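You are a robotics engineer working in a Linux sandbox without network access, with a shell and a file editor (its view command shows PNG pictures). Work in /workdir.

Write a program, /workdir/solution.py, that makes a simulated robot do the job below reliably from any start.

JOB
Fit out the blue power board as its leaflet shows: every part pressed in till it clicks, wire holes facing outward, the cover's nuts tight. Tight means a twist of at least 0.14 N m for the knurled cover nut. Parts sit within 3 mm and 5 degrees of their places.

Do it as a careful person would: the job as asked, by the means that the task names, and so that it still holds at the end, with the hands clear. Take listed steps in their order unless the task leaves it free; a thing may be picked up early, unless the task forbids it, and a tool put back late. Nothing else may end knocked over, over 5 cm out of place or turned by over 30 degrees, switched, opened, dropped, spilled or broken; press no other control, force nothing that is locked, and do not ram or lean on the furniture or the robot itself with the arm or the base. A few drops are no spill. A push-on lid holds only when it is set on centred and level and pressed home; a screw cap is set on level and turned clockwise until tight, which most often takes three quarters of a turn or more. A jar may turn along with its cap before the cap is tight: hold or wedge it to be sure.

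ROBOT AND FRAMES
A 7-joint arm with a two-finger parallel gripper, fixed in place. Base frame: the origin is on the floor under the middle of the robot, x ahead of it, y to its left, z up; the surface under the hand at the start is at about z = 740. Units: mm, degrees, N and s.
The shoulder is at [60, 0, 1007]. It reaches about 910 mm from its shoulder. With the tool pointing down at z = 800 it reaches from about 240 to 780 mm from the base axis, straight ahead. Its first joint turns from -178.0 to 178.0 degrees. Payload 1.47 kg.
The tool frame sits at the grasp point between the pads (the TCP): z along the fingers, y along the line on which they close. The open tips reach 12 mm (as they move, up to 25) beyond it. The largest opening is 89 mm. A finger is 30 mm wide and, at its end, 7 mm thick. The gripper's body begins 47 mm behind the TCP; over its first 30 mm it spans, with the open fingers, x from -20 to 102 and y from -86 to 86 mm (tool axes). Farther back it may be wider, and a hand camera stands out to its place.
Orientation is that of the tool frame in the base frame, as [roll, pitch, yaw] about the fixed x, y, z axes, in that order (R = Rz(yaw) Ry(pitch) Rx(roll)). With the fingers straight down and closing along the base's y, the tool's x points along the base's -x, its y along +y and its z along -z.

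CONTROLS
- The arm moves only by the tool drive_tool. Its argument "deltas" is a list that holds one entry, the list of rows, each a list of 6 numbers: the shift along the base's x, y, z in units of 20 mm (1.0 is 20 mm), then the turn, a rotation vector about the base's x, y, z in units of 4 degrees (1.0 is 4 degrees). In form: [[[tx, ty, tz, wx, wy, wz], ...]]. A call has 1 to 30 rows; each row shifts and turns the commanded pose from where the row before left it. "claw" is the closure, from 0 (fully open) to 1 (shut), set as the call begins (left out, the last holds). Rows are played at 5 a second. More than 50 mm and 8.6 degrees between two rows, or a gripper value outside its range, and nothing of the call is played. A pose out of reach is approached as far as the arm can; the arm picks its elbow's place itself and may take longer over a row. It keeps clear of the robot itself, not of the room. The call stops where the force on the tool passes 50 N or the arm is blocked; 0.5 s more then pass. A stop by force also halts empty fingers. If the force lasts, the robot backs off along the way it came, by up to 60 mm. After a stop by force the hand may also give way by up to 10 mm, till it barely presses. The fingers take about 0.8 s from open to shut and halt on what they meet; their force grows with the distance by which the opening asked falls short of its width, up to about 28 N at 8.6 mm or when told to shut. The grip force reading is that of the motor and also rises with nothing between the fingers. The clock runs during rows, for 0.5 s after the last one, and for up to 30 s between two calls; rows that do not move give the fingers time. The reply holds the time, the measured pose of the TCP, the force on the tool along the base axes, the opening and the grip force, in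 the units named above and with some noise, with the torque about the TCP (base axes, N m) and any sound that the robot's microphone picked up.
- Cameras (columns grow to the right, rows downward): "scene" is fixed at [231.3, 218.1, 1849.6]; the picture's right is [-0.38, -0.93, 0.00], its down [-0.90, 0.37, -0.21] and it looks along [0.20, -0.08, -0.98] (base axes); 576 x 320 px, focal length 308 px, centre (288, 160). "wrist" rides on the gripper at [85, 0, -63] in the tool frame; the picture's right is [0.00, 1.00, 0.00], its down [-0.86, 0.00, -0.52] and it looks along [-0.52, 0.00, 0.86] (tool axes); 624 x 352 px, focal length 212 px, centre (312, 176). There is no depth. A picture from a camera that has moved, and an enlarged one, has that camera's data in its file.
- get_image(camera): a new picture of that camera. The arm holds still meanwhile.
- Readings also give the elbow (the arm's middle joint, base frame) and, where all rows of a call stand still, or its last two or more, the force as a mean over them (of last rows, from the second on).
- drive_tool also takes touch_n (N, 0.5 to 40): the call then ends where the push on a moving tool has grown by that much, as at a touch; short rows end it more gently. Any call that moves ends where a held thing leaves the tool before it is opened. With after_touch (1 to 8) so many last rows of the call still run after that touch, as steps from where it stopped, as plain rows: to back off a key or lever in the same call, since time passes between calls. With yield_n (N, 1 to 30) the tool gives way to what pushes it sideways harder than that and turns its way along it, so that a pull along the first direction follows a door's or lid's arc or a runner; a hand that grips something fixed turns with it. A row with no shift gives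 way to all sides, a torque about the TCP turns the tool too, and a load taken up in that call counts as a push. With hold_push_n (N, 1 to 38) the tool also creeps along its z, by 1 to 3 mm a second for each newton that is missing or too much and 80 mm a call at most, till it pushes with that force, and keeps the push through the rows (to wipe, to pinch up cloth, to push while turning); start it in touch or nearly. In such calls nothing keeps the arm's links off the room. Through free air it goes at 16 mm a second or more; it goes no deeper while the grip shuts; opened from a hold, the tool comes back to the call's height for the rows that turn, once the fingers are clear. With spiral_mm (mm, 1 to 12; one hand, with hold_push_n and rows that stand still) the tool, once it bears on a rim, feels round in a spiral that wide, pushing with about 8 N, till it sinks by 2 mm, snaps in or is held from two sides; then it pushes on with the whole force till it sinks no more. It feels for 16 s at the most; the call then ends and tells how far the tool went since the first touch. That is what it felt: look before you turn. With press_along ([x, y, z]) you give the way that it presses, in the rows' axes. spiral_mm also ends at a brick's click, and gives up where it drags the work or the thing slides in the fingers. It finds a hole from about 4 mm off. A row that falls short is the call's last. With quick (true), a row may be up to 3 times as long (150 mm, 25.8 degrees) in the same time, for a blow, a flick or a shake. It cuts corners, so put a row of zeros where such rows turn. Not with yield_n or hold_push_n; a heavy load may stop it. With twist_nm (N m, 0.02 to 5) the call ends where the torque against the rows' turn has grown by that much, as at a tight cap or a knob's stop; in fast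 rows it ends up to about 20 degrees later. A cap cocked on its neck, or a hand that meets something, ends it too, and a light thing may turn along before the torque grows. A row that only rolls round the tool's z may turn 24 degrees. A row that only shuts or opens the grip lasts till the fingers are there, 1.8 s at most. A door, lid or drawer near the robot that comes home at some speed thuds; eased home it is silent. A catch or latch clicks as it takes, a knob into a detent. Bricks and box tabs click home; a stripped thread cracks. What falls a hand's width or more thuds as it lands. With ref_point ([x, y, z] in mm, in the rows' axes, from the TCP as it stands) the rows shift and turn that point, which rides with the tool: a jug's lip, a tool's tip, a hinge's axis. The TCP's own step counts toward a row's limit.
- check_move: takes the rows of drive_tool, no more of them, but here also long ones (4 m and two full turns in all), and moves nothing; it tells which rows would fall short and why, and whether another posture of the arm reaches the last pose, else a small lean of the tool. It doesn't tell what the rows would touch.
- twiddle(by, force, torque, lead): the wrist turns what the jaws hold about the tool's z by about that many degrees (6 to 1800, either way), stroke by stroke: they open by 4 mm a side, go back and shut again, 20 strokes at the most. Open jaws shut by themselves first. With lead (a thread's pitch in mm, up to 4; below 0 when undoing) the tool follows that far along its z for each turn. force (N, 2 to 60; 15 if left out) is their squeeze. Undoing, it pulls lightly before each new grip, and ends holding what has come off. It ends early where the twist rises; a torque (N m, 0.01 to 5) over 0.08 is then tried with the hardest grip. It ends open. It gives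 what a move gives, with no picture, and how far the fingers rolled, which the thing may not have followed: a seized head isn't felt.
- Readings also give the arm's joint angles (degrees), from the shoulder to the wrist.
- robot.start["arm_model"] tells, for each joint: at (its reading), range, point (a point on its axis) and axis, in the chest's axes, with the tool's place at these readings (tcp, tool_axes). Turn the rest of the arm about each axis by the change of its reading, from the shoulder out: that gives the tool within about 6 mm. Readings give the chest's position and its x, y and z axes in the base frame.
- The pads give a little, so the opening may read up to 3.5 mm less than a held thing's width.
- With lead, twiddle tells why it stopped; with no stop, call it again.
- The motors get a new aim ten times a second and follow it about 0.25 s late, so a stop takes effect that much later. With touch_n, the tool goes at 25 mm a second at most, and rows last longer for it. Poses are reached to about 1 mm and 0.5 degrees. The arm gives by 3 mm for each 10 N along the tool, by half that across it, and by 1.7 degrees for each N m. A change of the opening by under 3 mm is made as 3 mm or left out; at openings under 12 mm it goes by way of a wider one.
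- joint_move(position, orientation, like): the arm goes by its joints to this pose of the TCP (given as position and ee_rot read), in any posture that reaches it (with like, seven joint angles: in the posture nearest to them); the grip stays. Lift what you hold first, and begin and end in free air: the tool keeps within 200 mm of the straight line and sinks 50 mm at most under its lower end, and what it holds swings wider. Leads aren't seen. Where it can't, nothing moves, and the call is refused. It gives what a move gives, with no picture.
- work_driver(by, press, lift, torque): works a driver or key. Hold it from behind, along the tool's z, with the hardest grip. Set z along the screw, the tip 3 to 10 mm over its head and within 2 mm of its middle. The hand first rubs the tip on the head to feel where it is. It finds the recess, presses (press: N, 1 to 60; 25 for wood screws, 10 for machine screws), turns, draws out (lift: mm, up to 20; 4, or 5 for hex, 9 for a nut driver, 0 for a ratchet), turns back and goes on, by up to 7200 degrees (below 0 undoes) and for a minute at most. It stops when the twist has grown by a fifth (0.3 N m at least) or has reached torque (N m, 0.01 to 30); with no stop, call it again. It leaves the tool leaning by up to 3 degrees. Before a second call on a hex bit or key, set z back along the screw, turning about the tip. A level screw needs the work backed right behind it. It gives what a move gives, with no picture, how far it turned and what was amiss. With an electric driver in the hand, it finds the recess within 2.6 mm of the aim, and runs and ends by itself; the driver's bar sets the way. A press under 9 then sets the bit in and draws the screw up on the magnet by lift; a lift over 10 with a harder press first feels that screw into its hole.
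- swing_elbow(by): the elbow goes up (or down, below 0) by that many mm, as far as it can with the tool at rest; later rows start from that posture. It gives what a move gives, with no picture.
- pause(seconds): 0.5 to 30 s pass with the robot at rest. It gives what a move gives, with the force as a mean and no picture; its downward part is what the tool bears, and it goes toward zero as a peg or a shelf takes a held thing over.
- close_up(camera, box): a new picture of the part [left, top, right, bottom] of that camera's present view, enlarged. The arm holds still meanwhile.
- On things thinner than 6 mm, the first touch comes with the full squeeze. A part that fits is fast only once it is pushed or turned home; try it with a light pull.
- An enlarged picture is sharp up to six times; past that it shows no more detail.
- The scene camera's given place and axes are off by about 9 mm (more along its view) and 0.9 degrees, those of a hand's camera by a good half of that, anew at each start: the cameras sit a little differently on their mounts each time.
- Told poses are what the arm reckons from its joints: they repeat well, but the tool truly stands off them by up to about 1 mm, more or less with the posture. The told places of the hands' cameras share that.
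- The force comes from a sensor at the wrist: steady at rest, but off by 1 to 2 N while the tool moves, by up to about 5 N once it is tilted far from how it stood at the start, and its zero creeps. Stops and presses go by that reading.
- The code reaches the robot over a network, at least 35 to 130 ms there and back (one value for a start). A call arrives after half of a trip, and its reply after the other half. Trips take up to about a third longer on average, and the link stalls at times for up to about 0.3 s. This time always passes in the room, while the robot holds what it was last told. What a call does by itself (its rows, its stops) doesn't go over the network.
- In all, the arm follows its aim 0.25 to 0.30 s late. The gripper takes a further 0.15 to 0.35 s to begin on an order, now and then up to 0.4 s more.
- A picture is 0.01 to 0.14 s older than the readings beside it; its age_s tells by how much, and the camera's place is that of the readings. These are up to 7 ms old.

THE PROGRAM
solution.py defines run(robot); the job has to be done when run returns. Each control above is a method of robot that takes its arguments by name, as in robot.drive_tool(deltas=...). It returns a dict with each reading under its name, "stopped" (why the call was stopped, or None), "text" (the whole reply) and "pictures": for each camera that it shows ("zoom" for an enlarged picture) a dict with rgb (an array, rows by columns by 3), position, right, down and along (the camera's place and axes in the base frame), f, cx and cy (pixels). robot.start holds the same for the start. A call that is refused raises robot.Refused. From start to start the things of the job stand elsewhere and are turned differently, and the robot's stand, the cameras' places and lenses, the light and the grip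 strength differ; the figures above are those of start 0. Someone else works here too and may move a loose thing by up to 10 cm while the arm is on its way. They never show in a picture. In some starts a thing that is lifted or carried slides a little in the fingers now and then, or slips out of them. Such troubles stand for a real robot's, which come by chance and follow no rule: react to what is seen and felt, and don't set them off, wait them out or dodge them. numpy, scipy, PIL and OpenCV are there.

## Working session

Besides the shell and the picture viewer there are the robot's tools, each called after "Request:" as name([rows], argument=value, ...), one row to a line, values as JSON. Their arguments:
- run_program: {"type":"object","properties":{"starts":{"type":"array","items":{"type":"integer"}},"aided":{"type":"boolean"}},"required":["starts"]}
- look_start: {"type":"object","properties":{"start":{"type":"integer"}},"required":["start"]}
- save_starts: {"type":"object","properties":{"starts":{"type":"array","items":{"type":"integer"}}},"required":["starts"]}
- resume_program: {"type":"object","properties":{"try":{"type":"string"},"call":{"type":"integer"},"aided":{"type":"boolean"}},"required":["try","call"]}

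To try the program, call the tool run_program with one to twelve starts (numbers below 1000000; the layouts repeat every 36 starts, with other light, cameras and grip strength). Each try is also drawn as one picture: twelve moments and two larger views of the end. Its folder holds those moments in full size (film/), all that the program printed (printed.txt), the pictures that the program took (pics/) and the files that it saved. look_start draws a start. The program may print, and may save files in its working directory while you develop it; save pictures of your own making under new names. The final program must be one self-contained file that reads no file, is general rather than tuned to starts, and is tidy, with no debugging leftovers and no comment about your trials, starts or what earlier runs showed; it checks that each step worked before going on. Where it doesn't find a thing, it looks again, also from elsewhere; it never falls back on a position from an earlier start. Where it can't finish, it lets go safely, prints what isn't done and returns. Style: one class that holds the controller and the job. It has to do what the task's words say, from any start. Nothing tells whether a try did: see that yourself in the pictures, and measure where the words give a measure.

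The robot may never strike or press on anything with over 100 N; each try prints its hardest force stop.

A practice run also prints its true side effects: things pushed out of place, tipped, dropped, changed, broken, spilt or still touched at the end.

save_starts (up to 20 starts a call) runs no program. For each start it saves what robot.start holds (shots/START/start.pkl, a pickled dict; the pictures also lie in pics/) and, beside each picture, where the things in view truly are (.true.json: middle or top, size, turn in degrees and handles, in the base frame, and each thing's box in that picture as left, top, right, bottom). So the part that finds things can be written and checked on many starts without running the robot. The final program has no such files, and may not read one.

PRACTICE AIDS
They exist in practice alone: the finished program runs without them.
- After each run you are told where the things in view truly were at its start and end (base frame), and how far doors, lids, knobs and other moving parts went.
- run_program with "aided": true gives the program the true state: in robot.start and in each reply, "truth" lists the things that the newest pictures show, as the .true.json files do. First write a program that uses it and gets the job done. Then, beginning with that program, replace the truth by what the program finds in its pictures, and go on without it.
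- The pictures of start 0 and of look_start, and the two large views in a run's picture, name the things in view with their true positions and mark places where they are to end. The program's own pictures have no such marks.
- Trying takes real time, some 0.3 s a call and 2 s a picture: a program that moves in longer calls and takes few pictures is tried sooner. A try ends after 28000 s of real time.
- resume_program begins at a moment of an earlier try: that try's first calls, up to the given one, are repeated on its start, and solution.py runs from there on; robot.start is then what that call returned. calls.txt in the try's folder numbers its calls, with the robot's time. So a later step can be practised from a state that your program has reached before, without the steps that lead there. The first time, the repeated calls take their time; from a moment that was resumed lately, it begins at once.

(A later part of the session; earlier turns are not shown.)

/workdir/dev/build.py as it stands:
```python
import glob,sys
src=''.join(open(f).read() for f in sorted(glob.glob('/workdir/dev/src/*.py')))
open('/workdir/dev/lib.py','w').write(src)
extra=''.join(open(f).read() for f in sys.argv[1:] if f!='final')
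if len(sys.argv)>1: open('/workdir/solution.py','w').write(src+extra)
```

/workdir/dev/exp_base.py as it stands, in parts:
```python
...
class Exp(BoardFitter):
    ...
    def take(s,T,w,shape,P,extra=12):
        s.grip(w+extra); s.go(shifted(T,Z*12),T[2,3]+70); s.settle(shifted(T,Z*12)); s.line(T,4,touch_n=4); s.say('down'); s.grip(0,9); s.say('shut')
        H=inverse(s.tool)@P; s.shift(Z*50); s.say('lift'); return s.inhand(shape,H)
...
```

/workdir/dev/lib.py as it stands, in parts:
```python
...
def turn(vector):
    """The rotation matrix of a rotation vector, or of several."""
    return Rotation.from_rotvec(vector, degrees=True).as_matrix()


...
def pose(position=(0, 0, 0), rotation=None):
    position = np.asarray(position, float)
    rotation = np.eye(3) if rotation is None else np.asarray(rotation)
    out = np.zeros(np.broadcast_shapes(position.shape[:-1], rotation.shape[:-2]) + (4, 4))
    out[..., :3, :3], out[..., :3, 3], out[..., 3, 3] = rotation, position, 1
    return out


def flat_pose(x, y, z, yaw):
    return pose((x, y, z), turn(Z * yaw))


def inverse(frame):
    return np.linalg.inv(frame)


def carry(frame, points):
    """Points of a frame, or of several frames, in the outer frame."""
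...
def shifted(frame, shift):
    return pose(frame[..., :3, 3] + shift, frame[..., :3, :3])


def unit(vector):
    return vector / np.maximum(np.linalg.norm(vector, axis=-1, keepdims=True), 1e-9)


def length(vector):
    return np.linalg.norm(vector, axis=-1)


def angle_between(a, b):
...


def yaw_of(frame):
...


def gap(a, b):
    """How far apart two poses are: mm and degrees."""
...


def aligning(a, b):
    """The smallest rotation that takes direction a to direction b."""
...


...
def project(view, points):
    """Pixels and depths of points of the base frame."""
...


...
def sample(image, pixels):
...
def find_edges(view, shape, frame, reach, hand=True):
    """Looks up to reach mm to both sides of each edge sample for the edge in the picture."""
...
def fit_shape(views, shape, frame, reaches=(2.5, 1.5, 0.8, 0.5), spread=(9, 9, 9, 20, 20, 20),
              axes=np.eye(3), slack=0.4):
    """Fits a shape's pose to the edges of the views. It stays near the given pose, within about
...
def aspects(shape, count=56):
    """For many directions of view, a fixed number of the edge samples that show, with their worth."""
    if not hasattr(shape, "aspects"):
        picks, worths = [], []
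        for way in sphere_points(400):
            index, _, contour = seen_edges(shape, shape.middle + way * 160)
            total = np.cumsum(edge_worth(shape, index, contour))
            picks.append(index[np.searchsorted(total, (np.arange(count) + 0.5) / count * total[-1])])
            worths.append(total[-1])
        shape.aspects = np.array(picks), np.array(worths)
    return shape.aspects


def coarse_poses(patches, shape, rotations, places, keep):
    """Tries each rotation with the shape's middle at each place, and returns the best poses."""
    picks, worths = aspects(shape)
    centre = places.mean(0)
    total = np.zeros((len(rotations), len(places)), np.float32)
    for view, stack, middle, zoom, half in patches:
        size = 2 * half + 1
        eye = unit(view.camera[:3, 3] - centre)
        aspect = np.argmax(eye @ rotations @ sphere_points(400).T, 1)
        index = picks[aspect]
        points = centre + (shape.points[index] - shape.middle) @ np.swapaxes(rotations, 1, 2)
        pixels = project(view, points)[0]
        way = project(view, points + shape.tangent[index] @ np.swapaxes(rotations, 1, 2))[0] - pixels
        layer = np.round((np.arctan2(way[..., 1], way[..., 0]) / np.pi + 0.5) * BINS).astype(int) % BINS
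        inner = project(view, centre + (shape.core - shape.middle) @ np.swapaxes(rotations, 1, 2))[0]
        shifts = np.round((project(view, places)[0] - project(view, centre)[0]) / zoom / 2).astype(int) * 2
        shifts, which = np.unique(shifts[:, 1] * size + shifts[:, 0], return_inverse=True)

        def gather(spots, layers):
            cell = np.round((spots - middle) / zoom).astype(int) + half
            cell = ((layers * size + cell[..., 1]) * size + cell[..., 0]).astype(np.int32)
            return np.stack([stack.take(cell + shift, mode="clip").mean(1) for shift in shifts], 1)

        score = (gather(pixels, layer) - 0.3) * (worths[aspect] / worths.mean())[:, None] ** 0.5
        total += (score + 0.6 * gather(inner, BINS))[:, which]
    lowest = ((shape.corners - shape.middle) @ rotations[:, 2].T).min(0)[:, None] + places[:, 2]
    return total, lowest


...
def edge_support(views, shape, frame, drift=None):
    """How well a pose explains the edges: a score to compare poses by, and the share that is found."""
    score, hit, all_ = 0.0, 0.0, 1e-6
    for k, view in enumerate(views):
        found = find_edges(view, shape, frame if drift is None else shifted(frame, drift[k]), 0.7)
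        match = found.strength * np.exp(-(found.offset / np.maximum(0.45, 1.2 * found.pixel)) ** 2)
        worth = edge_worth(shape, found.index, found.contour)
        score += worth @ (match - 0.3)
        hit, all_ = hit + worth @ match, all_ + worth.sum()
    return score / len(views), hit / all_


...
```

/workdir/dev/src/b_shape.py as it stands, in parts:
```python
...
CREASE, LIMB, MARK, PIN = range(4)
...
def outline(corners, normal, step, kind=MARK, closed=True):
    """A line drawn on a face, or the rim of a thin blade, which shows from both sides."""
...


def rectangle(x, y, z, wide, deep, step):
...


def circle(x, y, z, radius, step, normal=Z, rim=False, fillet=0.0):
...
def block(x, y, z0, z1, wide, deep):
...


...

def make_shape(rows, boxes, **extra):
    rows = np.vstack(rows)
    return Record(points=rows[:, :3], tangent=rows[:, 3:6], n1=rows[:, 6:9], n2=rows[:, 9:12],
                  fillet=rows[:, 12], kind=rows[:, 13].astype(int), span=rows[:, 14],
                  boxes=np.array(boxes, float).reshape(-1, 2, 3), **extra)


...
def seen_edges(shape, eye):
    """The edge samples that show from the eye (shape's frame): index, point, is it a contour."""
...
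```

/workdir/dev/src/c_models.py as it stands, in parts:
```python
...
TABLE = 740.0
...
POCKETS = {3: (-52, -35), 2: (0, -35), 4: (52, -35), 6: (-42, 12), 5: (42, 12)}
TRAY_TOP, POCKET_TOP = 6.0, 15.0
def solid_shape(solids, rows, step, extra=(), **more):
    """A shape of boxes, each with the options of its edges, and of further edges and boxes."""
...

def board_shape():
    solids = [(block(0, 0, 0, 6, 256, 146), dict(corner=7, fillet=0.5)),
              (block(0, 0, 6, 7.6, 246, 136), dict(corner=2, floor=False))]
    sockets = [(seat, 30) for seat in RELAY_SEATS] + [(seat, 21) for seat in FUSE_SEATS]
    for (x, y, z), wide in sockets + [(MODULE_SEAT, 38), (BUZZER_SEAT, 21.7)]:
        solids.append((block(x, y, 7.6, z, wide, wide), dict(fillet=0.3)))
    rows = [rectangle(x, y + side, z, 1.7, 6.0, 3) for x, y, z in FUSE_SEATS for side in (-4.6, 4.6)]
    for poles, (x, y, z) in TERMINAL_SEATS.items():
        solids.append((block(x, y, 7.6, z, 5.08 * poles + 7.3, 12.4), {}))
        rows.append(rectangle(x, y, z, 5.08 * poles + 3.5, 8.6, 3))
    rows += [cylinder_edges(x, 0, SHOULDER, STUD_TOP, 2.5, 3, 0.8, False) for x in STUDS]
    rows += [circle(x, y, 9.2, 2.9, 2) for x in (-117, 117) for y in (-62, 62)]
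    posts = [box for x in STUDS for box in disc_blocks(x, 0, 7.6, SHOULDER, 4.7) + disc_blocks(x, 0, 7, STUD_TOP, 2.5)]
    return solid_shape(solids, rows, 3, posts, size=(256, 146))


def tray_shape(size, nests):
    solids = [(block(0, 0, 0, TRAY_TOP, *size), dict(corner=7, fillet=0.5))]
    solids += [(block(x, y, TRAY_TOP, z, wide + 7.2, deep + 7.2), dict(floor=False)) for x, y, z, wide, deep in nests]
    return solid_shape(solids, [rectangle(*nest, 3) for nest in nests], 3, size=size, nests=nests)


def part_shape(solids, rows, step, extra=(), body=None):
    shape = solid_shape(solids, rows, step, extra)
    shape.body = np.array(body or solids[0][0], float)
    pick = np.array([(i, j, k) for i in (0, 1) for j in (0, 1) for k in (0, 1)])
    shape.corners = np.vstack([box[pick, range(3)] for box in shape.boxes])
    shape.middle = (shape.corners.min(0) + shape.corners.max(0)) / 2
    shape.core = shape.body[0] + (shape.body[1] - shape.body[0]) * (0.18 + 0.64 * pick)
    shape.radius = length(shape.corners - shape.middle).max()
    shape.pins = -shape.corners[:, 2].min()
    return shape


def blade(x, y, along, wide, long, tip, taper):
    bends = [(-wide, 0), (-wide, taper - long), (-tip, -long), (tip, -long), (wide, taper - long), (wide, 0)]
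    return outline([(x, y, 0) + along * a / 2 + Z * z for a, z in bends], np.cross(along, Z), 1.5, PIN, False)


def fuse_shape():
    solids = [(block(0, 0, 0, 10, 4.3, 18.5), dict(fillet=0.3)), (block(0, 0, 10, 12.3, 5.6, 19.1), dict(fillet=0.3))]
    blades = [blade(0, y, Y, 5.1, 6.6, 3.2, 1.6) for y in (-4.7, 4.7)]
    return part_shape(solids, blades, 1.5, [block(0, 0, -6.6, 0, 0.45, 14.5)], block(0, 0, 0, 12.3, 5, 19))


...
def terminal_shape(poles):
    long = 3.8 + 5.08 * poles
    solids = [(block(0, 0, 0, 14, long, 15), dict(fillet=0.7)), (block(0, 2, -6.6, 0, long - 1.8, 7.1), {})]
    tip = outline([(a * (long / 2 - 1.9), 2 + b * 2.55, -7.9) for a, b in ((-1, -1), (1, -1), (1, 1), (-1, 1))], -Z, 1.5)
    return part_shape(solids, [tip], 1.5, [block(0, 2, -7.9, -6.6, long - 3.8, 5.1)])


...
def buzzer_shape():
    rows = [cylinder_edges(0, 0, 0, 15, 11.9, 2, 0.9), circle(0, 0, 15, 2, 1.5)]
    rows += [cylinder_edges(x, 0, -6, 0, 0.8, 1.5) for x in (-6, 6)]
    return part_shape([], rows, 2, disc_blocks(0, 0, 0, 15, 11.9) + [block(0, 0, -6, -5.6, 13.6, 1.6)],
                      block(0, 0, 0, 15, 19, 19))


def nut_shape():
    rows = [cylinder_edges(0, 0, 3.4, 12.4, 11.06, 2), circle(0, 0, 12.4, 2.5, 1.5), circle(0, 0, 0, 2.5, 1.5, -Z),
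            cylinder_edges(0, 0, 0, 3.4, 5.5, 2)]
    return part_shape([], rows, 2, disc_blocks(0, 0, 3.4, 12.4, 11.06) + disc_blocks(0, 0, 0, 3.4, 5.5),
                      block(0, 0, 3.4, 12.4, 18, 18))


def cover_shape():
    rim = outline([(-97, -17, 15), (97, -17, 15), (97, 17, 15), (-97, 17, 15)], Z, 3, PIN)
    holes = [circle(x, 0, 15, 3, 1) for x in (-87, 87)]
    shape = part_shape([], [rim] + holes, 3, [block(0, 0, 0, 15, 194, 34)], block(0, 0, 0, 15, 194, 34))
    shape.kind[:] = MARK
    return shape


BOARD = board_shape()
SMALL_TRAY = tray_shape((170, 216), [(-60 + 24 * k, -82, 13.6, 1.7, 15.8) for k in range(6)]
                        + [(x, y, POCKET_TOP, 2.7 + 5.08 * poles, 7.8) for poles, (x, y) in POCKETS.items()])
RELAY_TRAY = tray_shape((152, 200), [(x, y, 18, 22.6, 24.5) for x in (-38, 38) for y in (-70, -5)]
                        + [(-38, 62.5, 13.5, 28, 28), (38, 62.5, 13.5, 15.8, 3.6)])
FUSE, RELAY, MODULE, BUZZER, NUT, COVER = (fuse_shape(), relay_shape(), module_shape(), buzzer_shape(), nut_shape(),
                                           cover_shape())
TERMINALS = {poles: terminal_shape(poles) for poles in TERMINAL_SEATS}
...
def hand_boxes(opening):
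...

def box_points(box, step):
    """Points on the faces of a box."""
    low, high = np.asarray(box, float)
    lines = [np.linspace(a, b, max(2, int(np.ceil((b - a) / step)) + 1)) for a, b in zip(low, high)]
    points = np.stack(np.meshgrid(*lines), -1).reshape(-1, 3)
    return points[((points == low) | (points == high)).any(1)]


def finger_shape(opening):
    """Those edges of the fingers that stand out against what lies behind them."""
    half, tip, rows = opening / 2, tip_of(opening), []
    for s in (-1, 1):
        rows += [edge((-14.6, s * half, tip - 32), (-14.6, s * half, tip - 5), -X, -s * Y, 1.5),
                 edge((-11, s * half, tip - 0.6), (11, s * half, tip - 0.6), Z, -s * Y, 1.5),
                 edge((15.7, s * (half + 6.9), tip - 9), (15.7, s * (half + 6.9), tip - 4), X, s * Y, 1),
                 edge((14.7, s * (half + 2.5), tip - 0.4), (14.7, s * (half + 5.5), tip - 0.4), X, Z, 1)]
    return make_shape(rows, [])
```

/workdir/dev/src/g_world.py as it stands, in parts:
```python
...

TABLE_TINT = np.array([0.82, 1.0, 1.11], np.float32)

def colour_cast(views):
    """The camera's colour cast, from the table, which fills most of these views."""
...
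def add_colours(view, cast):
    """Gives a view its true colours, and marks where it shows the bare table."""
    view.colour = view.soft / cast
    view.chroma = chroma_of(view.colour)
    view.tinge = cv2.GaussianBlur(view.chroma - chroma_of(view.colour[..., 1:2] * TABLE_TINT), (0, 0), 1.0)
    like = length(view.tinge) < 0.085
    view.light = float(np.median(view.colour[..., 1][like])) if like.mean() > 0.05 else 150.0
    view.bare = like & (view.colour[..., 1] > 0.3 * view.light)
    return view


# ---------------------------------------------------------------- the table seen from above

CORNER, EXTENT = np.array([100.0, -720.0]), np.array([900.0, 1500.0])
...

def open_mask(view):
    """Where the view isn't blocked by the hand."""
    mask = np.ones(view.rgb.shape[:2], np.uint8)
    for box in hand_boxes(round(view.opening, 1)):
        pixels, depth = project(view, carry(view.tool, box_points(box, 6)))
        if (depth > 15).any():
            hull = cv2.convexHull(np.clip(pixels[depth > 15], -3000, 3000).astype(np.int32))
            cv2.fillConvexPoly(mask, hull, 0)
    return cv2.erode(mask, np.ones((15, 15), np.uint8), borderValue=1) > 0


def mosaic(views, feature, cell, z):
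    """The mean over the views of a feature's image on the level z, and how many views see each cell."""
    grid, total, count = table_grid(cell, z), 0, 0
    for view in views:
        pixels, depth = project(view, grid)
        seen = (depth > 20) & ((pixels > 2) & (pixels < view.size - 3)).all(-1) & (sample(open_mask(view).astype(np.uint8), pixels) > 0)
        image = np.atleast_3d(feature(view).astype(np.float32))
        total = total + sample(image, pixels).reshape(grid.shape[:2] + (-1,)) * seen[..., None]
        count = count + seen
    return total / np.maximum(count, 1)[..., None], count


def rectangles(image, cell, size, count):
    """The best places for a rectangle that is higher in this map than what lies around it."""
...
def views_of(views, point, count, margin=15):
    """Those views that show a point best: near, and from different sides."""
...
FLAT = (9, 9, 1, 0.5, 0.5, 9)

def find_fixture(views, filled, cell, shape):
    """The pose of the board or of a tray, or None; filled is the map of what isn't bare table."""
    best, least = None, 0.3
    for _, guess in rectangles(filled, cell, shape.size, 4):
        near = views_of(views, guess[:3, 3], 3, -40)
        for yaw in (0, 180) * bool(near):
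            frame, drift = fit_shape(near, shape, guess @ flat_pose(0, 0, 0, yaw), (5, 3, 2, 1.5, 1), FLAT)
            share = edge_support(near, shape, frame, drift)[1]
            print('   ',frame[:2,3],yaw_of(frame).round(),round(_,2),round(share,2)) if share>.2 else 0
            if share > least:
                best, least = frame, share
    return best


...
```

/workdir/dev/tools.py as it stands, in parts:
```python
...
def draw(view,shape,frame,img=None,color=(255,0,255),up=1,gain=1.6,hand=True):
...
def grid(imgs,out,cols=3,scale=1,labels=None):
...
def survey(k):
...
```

View /workdir/pics/a.png

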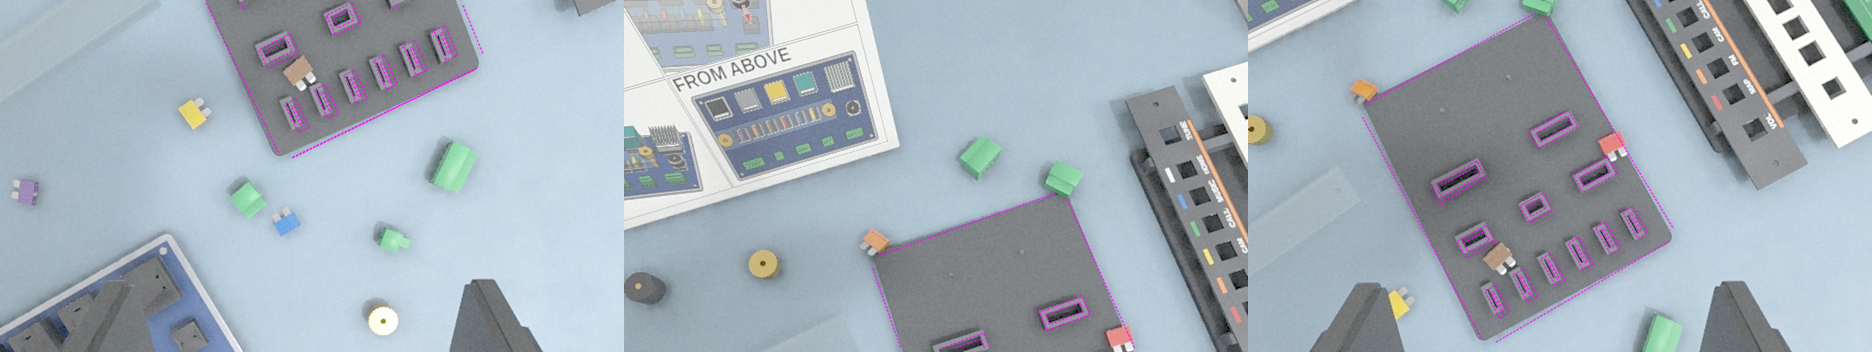

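```bash
cd /workdir && python3 - <<'EOF'
p='dev/src/c_models.py'; s=open(p).read()
s=s.replace('''    return solid_shape(solids, rows, 3, posts, size=(256, 146))
''','''    return solid_shape(solids, rows, 3, posts, size=(256, 146), plate=solid_shape(solids[:1], [], 4), floor=7.6, nests=[])
''')
s=s.replace('''def tray_shape(size, nests):''','''def tray_shape(size, nests, pegs=()):''')
s=s.replace('''    return solid_shape(solids, [rectangle(*nest, 3) for nest in nests], 3, size=size, nests=nests)
''','''    solids += [(block(x, y, TRAY_TOP, 9.5, 3.4, 3.4), dict(floor=False)) for x, y in pegs]
    return solid_shape(solids, [rectangle(*nest, 3) for nest in nests], 3, size=size,
                       plate=solid_shape(solids[:1], [], 4), floor=TRAY_TOP, nests=nests)
''')
s=s.replace('''for poles, (x, y) in POCKETS.items()])''','''for poles, (x, y) in POCKETS.items()],
                        [(-30, 72), (30, 72)])''')
old=s[s.index("def part_shape("):s.index("def blade(")]
s=s.replace(old,'''def box_corners(box):
    return np.array([(x, y, z) for x in np.array(box)[:, 0] for y in np.array(box)[:, 1] for z in np.array(box)[:, 2]], float)


def part_shape(solids, rows, step, extra=(), body=None, hulls=None, alike=360):
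    """A part. Its body is what the jaws take, its hulls have its colour, and it looks the same
    when turned about its z by alike degrees."""
    shape = solid_shape(solids, rows, step, extra, alike=alike)
    shape.body = np.array(body or solids[0][0], float)
    shape.hulls = hulls or [box_corners(shape.body)]
    shape.corners = np.vstack([box_corners(box) for box in shape.boxes])
    shape.middle = (shape.corners.min(0) + shape.corners.max(0)) / 2
    shape.core = 0.6 * box_corners(shape.body) + 0.4 * shape.body.mean(0)
    shape.radius = length(shape.corners - shape.middle).max()
    shape.pins = -shape.corners[:, 2].min()
    shape.skin = np.vstack([box_points(box, 2.0) for box in shape.boxes])
    return shape


def drum(z0, z1, radius):
    return [np.vstack([circle(0, 0, z, radius, 4)[:, :3] for z in (z0, z1)])]


''')
s=s.replace("block(0, 0, 0, 12.3, 5, 19))","block(0, 0, 0, 12.3, 5, 19), alike=180)")
s=s.replace('''    return part_shape(solids, [tip], 1.5, [block(0, 2, -7.9, -6.6, long - 3.8, 5.1)])''','''    holes = [outline([(x - 1.5, -7.5, 4), (x + 1.5, -7.5, 4), (x + 1.5, -7.5, 8.6), (x - 1.5, -7.5, 8.6)], -Y, 1.5)
             for x in 5.08 * (np.arange(poles) - (poles - 1) / 2)]
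    return part_shape(solids, [tip] + holes, 1.5, [block(0, 2, -7.9, -6.6, long - 3.8, 5.1)],
                      hulls=[box_corners(solids[0][0]), box_corners(block(0, 2, -7.6, 0, long - 2, 6.9))])''')
s=s.replace("block(0, 0, 0, 15, 19, 19))","block(0, 0, 0, 15, 23.8, 23.8), drum(0, 15, 11.8), 180)")
s=s.replace("block(0, 0, 3.4, 12.4, 18, 18))","block(0, 0, 3.4, 12.4, 22, 22), drum(3.4, 12.4, 11.06), 10)")
s=s.replace("block(0, 0, 0, 15, 194, 34))\n    shape.kind","block(0, 0, 0, 15, 194, 34), alike=180)\n    shape.kind")
old=s[s.index("def box_points("):s.index("def finger_shape(")]
s=s.replace(old,'')
open(p,'w').write(s)
p='dev/src/b_shape.py'; s=open(p).read()
s=s.replace("def make_shape(",old+"def make_shape(")
open(p,'w').write(s)

p='dev/src/g_world.py'; s=open(p).read()
colours=s[:s.index("# ---------------------------------------------------------------- the table seen")]
s=s[len(colours):]
s=s.replace('''            frame, drift = fit_shape(near, shape, guess @ flat_pose(0, 0, 0, yaw), (5, 3, 2, 1.5, 1), FLAT)
            share = edge_support(near, shape, frame, drift)[1]
            print('   ',frame[:2,3],yaw_of(frame).round(),round(_,2),round(share,2)) if share>.2 else 0
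''','''            frame, _, share = fit_fixture(near, shape, guess @ flat_pose(0, 0, 0, yaw))
''')
s=s.replace('''def find_fixture(''','''def fit_fixture(views, shape, frame):
    """Fits the board or a tray, first by its outline: the pose, each view's drift, the share of edges found."""
    frame, _ = fit_shape(views, shape.plate, frame, (8, 6, 4, 3, 2), FLAT)
    frame, drift = fit_shape(views, shape, frame, (1.5, 1.2, 1, 0.7), FLAT, slack=0.7)
    return frame, drift, edge_support(views, shape, frame, drift)[1]


def find_fixture(''')
s=s.replace("    for _, guess in rectangles(filled, cell, shape.size, 4):\n        near = views_of(views, guess[:3, 3], 3, -40)\n        for yaw in (0, 180) * bool(near):",
"    for contrast, guess in rectangles(filled, cell, shape.size, 4):\n        near = views_of(views, guess[:3, 3], 4, -30)\n        for yaw in (0, 180) * bool(near and contrast > 0.6):")
open(p,'w').write(s)
open('dev/src/d_w_colour.py','w').write(colours.replace('''    return view

''','''    view.likeness, view.backdrop, view.explained = {}, np.zeros(like.shape, np.uint8), np.zeros(like.shape, np.uint8)
    return view


def paint(image, view, points, value):
    """Fills the outline of these points in an image of the view's size."""
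    pixels, depth = project(view, points)
    if (depth > 15).any():
        hull = cv2.convexHull(np.clip(pixels[depth > 15] * 4, -20000, 20000).astype(np.int32))
        cv2.fillConvexPoly(image, hull, value, shift=2)
    return image


def add_backdrop(view, things):
    """Marks the known things in a view: where they show, which edges are theirs, and what they hide."""
    view.likeness, view.screens = {}, []
    view.backdrop[:], view.explained[:] = 0, 0
    for shape, frame in things:
        middle, depth = project(view, frame[:3, 3])
        if (np.abs(middle - view.centre) > view.size / 2 + view.f / depth * np.abs(shape.boxes).max() * 1.5).any():
            continue
        view.screens.append((frame, shape.boxes))
        for box in shape.boxes:
            paint(view.backdrop, view, carry(frame, box_corners(box + [[-0.7], [0.7]])), 2 if shape is BOARD else 1)
        index, points, _ = seen_edges(shape, carry(inverse(frame), view.camera[:3, 3]))
        half = shape.tangent[index] * shape.span[index, None] / 2
        pixels, depths = project(view, carry(frame, np.stack([points - half, points + half], 1).reshape(-1, 3)))
        lines = np.round(pixels).astype(np.int32).reshape(-1, 2, 2)[(depths.reshape(-1, 2) > 20).all(1)]
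        cv2.polylines(view.explained, list(lines), False, 1, int(round(min(12, 1 + 1.4 * view.f / depth))))
    return view


def likeness(view, colour):
    """How well each pixel fits a colour: 0 to 1, and a half where the backdrop has that colour too."""
    if colour not in view.likeness:
        wanted = np.array(PALETTE[colour][:2], np.float32)
        strength = length(wanted)
        if strength > 0.1:
            nearest = np.clip(view.chroma @ wanted / strength ** 2, 0.5, 1.35)[..., None] * wanted
            like = 1 / (1 + (length(view.chroma - nearest) / (0.08 + 0.1 * strength)) ** 4)
            masked = (view.backdrop == 2) & (colour in ("blue", "green"))
        else:
            like = 1 / (1 + (length(view.chroma) / 0.16) ** 4) * ~view.bare
            masked = view.backdrop > 0
        view.likeness[colour] = np.where(masked, np.minimum(like, 0.52), like).astype(np.float32)
    return view.likeness[colour]

''').replace('''TABLE_TINT =''','''# Red and blue against green, and the brightness against the table's, all as logarithms.
PALETTE = {"purple": (0.32, 0.56, 0.05), "orange": (0.57, -0.71, 0.36), "brown": (0.31, -0.31, -0.21),
           "red": (1.09, -0.09, 0.24), "blue": (-0.5, 0.5, 0.19), "yellow": (0.16, -1.35, 0.42),
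           "teal": (-0.97, -0.02, -0.05), "green": (-0.79, -0.53, 0.16), "brass": (0.26, -0.9, 0.3),
           "grey": (-0.03, 0.01, -0.15), "black": (0.0, 0.0, -1.1)}
TABLE_TINT ='''))
EOF
cat > dev/src/e_search.py <<'EOF'
# ---------------------------------------------------------------- searching for a part's pose

BINS = 8


def ridges(view):
    """The strength (0 to 1) and the doubled direction of the edges in a view."""
    if not hasattr(view, "ridge"):
        tensor = [np.sum(a * b, 2) for a, b in ((view.dx, view.dx), (view.dy, view.dy), (view.dx, view.dy))]
        ridge = cv2.morphologyEx(np.sqrt(tensor[0] + tensor[1]), cv2.MORPH_TOPHAT, np.ones((7, 7), np.uint8))
        ridge = np.maximum(ridge - 2 * view.grain, 0)
        view.ridge, view.direction = ridge / (ridge + 0.012), np.arctan2(2 * tensor[2], tensor[0] - tensor[1])
    return np.where(view.explained, np.minimum(view.ridge, 0.3), view.ridge), view.direction


def make_patch(view, centre, radius, cell, colour):
    """The view about a point, one pixel to a cell (mm): the nearness of edges by direction, and the colour."""
    middle, depth = project(view, centre)
    zoom, half = view.f / depth * cell, int(radius / cell)
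    low = np.clip(middle - half * zoom - 4, 0, view.size - 2).astype(int)
    high = np.clip(middle + half * zoom + 4, low + 2, view.size).astype(int)
    window = np.s_[low[1]:high[1], low[0]:high[0]]
    ridge, direction = (image[window] for image in ridges(view))
    warp = np.c_[np.eye(2) * zoom, middle - half * zoom - low]
    grow, step = np.ones((int(zoom / 2) * 2 + 1,) * 2, np.uint8), np.ones((3, 3), np.uint8)

    def cut(image):
        return cv2.warpAffine(image.astype(np.float32), warp, (2 * half + 1,) * 2,
                              flags=cv2.INTER_LINEAR | cv2.WARP_INVERSE_MAP, borderValue=0.3)

    layers = []
    for k in range(BINS):
        layer = ridge * np.clip((np.cos(direction - 2 * np.pi * k / BINS) - 0.3) / 0.5, 0, 1)
        layer = cut(cv2.dilate(cv2.GaussianBlur(layer, (3, 3), 0.6), grow))
        near = cv2.dilate(layer, step)
        layers.append(np.maximum(layer, np.maximum(0.8 * near, 0.45 * cv2.dilate(near, step))))
    layers.append(cut(likeness(view, colour)[window]))
    return Record(view=view, layers=np.ravel(layers), middle=middle, zoom=zoom, half=half)


@lru_cache(maxsize=None)
def sphere_points(count):
    k = np.arange(count) + 0.5
    z, a = 1 - 2 * k / count, np.pi * (1 + 5 ** 0.5) * k
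    return np.c_[np.sqrt(1 - z * z) * np.cos(a), np.sqrt(1 - z * z) * np.sin(a), z]


def edge_worth(shape, index, contour):
    kind = shape.kind[index]
    return shape.span[index] * np.where(kind == PIN, 1.3, np.where(contour, 1.0, 0.5))


def aspects(shape, count=56):
    """For many directions of view, a fixed number of the edge samples that show, with their worth."""
    if not hasattr(shape, "aspects"):
        picks, worths = [], []
        for way in sphere_points(400):
            index, _, contour = seen_edges(shape, shape.middle + way * 200)
            total = np.cumsum(edge_worth(shape, index, contour))
            picks.append(index[np.searchsorted(total, (np.arange(count) + 0.5) / count * total[-1])])
            worths.append(total[-1])
        shape.aspects = np.array(picks), np.array(worths)
    return shape.aspects


def coarse_poses(patches, shape, rotations, places, keep):
    """Tries each rotation with the shape's middle at each place, and returns the best poses."""
    picks, worths = aspects(shape)
    centre, across = places.mean(0), np.swapaxes(rotations, 1, 2)
    total = np.zeros((len(rotations), len(places)), np.float32)
    for patch in patches:
        view, size = patch.view, 2 * patch.half + 1
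        aspect = np.argmax(unit(view.camera[:3, 3] - centre) @ rotations @ sphere_points(400).T, 1)
        index = picks[aspect]
        points = centre + (shape.points[index] - shape.middle) @ across
        pixels = project(view, points)[0]
        way = project(view, points + shape.tangent[index] @ across)[0] - pixels
        layer = np.round((np.arctan2(way[..., 1], way[..., 0]) / np.pi + 0.5) * BINS).astype(int) % BINS
        inner = project(view, centre + (shape.core - shape.middle) @ across)[0]
        shifts = np.round((project(view, places)[0] - project(view, centre)[0]) / patch.zoom).astype(int)
        shifts, which = np.unique(shifts[:, 1] * size + shifts[:, 0], return_inverse=True)
        means = []
        for spots, layers in ((pixels, layer), (inner, BINS)):
            cell = np.round((spots - patch.middle) / patch.zoom).astype(int) + patch.half
            cell = (layers * size + cell[..., 1]) * size + cell[..., 0]
            means.append(np.stack([patch.layers.take(cell + shift, mode="clip").mean(1) for shift in shifts], 1))
        total += ((means[0] - 0.3) * (worths[aspect] / worths.mean())[:, None] ** 0.5 + 0.5 * means[1])[:, which]
    lowest = ((shape.corners - shape.middle) @ rotations[:, 2].T).min(0)[:, None] + places[:, 2]
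    total[lowest < TABLE - 1 - shape.radius / 10] = -9
    poses = []
    for flat in np.argsort(-total, axis=None)[:1500]:
        r, p = np.unravel_index(flat, total.shape)
        if all(length(places[p] - place) > shape.radius / 3 or np.trace(rotations[r] @ other.T) < 2.86
               for place, other in poses):
            poses.append((places[p], rotations[r]))
            if len(poses) == keep:
                break
    return [pose(place - rotation @ shape.middle, rotation) for place, rotation in poses]


def edge_support(views, shape, frame, drift=None):
    """How well a pose explains the edges: a score to compare poses by, and the share that is found."""
    score, hit, whole = 0.0, 0.0, 1e-6
    for k, view in enumerate(views):
        found = find_edges(view, shape, frame if drift is None else shifted(frame, drift[k]), 0.7)
        match = found.strength * np.exp(-(found.offset / np.maximum(0.45, 1.2 * found.pixel)) ** 2)
        worth = edge_worth(shape, found.index, found.contour)
        hit, whole = hit + worth @ match, whole + worth.sum()
        if view.screens:
            match = np.where(sample(view.explained, project(view, found.points)[0]), np.minimum(match, 0.45), match)
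        score += worth @ (match - 0.3)
    return score / len(views), hit / whole


def silhouette(view, shape, frame):
    mask = np.zeros(view.bare.shape, np.uint8)
    for hull in shape.hulls:
        paint(mask, view, carry(frame, hull), 1)
    return mask > 0


def rate(views, shape, colour, frame, drift):
    """A pose with its score, the share of its edges that show, and how much of it has the colour."""
    score, share = edge_support(views, shape, frame, drift)
    fills = []
    for view, shift in zip(views, drift):
        like = likeness(view, colour)[silhouette(view, shape, shifted(frame, shift)) & open_mask(view)]
        score += 0.6 * np.sum(like - 0.5) * (project(view, frame[:3, 3])[1] / view.f) ** 2 / len(views)
        fills += [like.mean()] if like.size else []
    sunk = TABLE - 1.5 - carry(frame, shape.corners)[:, 2].min()
    return Record(shape=shape, colour=colour, frame=frame, drift=drift, share=share, fill=np.mean(fills or 0),
                  score=score - shape.radius * max(0, sunk))


def refine(views, shape, colour, frame, reach=2.5, **options):
    frame, drift = fit_shape(views, shape, frame, (reach, 0.65 * reach, 0.4 * reach, 0.8, 0.5), **options)
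    return rate(views, shape, colour, frame, drift)


@lru_cache(maxsize=None)
def rotations_of(alike, resting):
    """Rotations in which a part lies or stands flat, or all rotations."""
    ups = [Z, -Z, X, Y, -X, -Y] if resting else sphere_points(150)
    if alike < 90:
        ups = [turn(Y * tilt)[:, 2] for tilt in range(0, 181, 90 if resting else 15)]
    elif alike == 180:
        ups = [up for up in ups if up[0] + 0.01 * up[1] >= 0]
    tilts = [aligning(up, Z) if up[2] > -0.999 else turn(X * 180) for up in ups]
    return np.array([turn(Z * yaw) @ tilt for tilt in tilts for yaw in range(0, 360, 10 if resting else 15)])


def grid_places(centre, radius, levels, step):
    line = np.arange(-int(radius / step), int(radius / step) + 1) * step
    return np.array([(centre[0] + a, centre[1] + b, z) for a in line for b in line for z in levels
                     if a * a + b * b <= radius * radius + 1])


def match_part(views, shape, colour, spot, radius, thorough=True):
    """The pose of a part, with its middle within radius of a spot, that fits the views best."""
    cell = shape.radius / 15
    low = min(np.ptp(shape.corners, axis=0)) / 2
    levels = TABLE + np.arange(low, shape.radius * 0.7 + 12 + max(0, spot[2] - TABLE - 16), 2.6 * cell)
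    centre = np.r_[spot[:2], levels.mean()]
    patches = [make_patch(view, centre, radius + 1.5 * shape.radius + 15, cell, colour) for view in views]
    frames = coarse_poses(patches, shape, rotations_of(shape.alike, True), grid_places(centre, radius, levels, 2 * cell), 7)
    best = max((refine(views, shape, colour, frame, 2.5 * cell) for frame in frames), key=lambda found: found.score)
    if thorough:
        middle = carry(best.frame, shape.middle)
        places = grid_places(middle, 3.2 * cell, middle[2] + np.array([-2, 0, 2]) * cell, 2 * cell)
        frames = coarse_poses(patches, shape, rotations_of(shape.alike, False), places, 6)
        best = max([best] + [refine(views, shape, colour, frame, 2.5 * cell) for frame in frames], key=lambda found: found.score)
    return best


def best_turn(views, found):
    """Tries a found part in the other rotations that give it nearly the same outline."""
    shape, middle = found.shape, found.shape.body.mean(0)
    swaps = [pose(middle - rotation @ middle, rotation) for rotation in Rotation.create_group("O").as_matrix()
             if np.allclose(np.abs(rotation) @ np.ptp(shape.body, axis=0), np.ptp(shape.body, axis=0), atol=3.1)
             and np.trace(rotation) < 2.9 and (shape.alike == 360 or rotation[2, 2] < 0.5)]
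    others = [refine(views, shape, found.colour, found.frame @ swap, 2.0) for swap in swaps]
    ranked = sorted([found] + others, key=lambda other: -other.score)
    rivals = [other.score for other in ranked if gap(other.frame, ranked[0].frame)[1] > 45]
    ranked[0].lead = ranked[0].score - max(rivals, default=-99)
    return ranked[0]


def shade_of(views, found):
    """A found part's own colour, in the palette's terms."""
    shades = []
    for view, shift in zip(views, found.drift):
        mask = silhouette(view, found.shape, shifted(found.frame, shift)) & open_mask(view)
        if mask.sum() > 20:
            shades.append(np.r_[np.median(view.chroma[mask], 0), np.log(np.median(view.colour[mask].max(1)) / view.light)])
    return np.median(shades, 0) if shades else np.zeros(3)


def colour_gap(shade, colour):
    wanted = np.array(PALETTE[colour])
    paler = np.clip(shade[:2] @ wanted[:2] / max(wanted[:2] @ wanted[:2], 0.01), 0.75, 1.25)
    return np.hypot(length(shade[:2] - paler * wanted[:2]), 0.25 * (shade[2] + 0.12 - wanted[2]))


EOF
python3 - <<'EOF'
p='/workdir/dev/src/g_world.py'; s=open(p).read()
old=s[s.index("def open_mask("):s.index("def mosaic(")]
s=s.replace(old,''); open(p,'w').write(s)
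p='/workdir/dev/src/d_w_colour.py'; s=open(p).read()
s=s.replace("def add_backdrop(",'''def open_mask(view):
    """Where the view isn't blocked by the hand."""
    if not hasattr(view, "open"):
        mask = np.ones(view.rgb.shape[:2], np.uint8)
        for box in hand_boxes(round(view.opening, 1)):
            paint(mask, view, carry(view.tool, box_points(box + [[-1], [1]], 6)), 0)
        view.open = mask > 0
    return view.open


def add_backdrop(''')
open(p,'w').write(s)
EOF
cat >> dev/src/g_world.py <<'EOF'
def peaks(image, cell, blur, least, count):
    """The highest places of a map, as (value, point)."""
    smooth = cv2.GaussianBlur(image.astype(np.float32), (0, 0), blur / cell)
    tops = (smooth >= ndimage.maximum_filter(smooth, int(14 / cell) | 1)) & (smooth > least)
    found = [(smooth[i, j], np.r_[CORNER + np.array([i, j]) * cell, TABLE + 8]) for i, j in np.argwhere(tops)]
    return sorted(found, key=lambda peak: -peak[0])[:count]


def signs_of(view, colour):
    """Where a part of this colour may be: its colour, or strange edges on a backdrop like it."""
    like = likeness(view, colour)
    strange = ridges(view)[0] * (cv2.dilate(view.explained, np.ones((3, 3), np.uint8)) == 0)
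    strange = cv2.GaussianBlur(strange.astype(np.float32), (0, 0), 4)
    return np.where(np.abs(like - 0.52) < 1e-4, np.minimum(strange * 6, 0.8), like)


EOF
python3 dev/build.py; cat > dev/t.py <<'EOF'
from tools import *
SH={'relay':RELAY,'fuse':FUSE,'module':MODULE,'buzzer':BUZZER}
for k in map(int,sys.argv[1:]):
    d=survey(k); cast=colour_cast(d.views); [add_colours(v,cast) for v in d.views]; t=time.time()
    M,c=mosaic(d.views,lambda v:~v.bare,4,746); M=M[...,0].astype(np.float32); F=[(sh,find_fixture(d.views,M,4,sh)) for sh in(BOARD,SMALL_TRAY,RELAY_TRAY)]
    print(k,[np.r_[f[:3,3],yaw_of(f),fit_fixture(views_of(d.views,f[:3,3],4,-30),s,f)[2]] for s,f in F],time.time()-t)
    [add_backdrop(v,F) for v in d.views]; I=[]
    for th in d.truth[2:]:
        w=th['name'].split(); sh=SH.get(w[-1]) or TERMINALS[dict(two=2,three=3,four=4,five=5,six=6)[w[0]]]; col={'finned':'grey','round':'black'}.get(w[0],w[0] if w[0] in PALETTE else 'green')
        p=np.array(th['centre'],float); V=views_of(d.views,p,4); t=time.time(); f=match_part(V,sh,col,np.r_[p[:2]+(3,-3),748],10); t1=time.time()-t; f=best_turn(V,f); m=carry(f.frame,sh.middle)
        sd=shade_of(V,f); print(f"{th['name'][:14]:15}{len(V)} sc{f.score:6.0f} sh{f.share:.2f} fi{f.fill:.2f} lead{f.lead:4.0f}",(m-p).round(0),'tilt',round(angle_between(f.frame[:3,2],Z)),th['tilt'],sd,round(t1,1),round(time.time()-t,1))
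        v=V[0]; im=draw(v,sh,shifted(f.frame,f.drift[0]),up=3,gain=2); c=(project(v,m)[0]*3).astype(int); I.append(np.pad(im,((110,110),(110,110),(0,0)))[c[1]:c[1]+220,c[0]:c[0]+220])
    grid(I,'/workdir/pics/a.png',7)
EOF
cd dev; python3 t.py 14
```

```text
14 [array([ 466.55,   96.04,  739.59, -171.13,    0.69]), array([ 584.18, -156.16,  738.6 ,  -89.94,    0.76]), array([564.77, 326.01, 737.49, -84.2 ,   0.56])] 2.987765312194824
black relay    2 sc    22 sh0.51 fi0.45 lead  17 [ 0.  1. -2.] tilt 89 90 [ 0.01 -0.02 -1.11] 0.7 1.2
grey relay     3 sc   384 sh0.60 fi0.92 lead   7 [ 0.  1. -1.] tilt 89 90 [-0.04  0.01 -0.07] 1.7 2.8
yellow relay   3 sc   351 sh0.58 fi0.94 lead   6 [ 1.  1. -1.] tilt 88 90 [ 0.15 -1.42  0.37] 0.7 1.4
purple blade f 3 sc    87 sh0.42 fi0.90 lead  22 [ 1.  1. -2.] tilt 79 87 [ 0.27  0.5  -0.02] 0.6 0.6
orange blade f 2 sc    57 sh0.43 fi0.72 lead   0 [-6.  2.  2.] tilt 92 87 [ 0.5  -0.48  0.3 ] 0.3 0.3
brown blade fu 2 sc   105 sh0.54 fi0.97 lead  14 [2. 1. 0.] tilt 107 87 [ 0.28 -0.28 -0.26] 0.3 0.4
red blade fuse 4 sc    85 sh0.38 fi0.91 lead   6 [ 2.  1. -1.] tilt 89 87 [ 0.94 -0.09  0.1 ] 0.7 0.7
blue blade fus 4 sc    71 sh0.39 fi0.85 lead  11 [ 1.  0. -0.] tilt 68 72 [-0.44  0.47  0.09] 0.9 1.0
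yellow blade f 3 sc    98 sh0.46 fi0.96 lead  24 [ 1.  1. -0.] tilt 65 87 [ 0.13 -1.18  0.43] 0.6 0.6
finned convert 2 sc   450 sh0.52 fi0.68 lead  65 [-2.  1.  1.] tilt 2 0 [-0.05  0.01 -0.2 ] 0.9 1.1
round alarm bu 2 sc   133 sh0.70 fi0.75 lead  14 [ 0.  1. -2.] tilt 4 0 [-0.   -0.01 -1.04] 0.4 0.4
six pole termi 4 sc   283 sh0.48 fi0.95 lead  16 [1. 2. 1.] tilt 86 90 [-0.74 -0.5  -0.02] 1.0 1.3
two pole termi 4 sc   138 sh0.49 fi0.94 lead  20 [ 2.  0. -1.] tilt 84 90 [-0.73 -0.48 -0.02] 1.0 1.6
four pole term 4 sc   185 sh0.51 fi0.97 lead  16 [3. 1. 0.] tilt 94 90 [-0.75 -0.5  -0.15] 0.7 1.0
```

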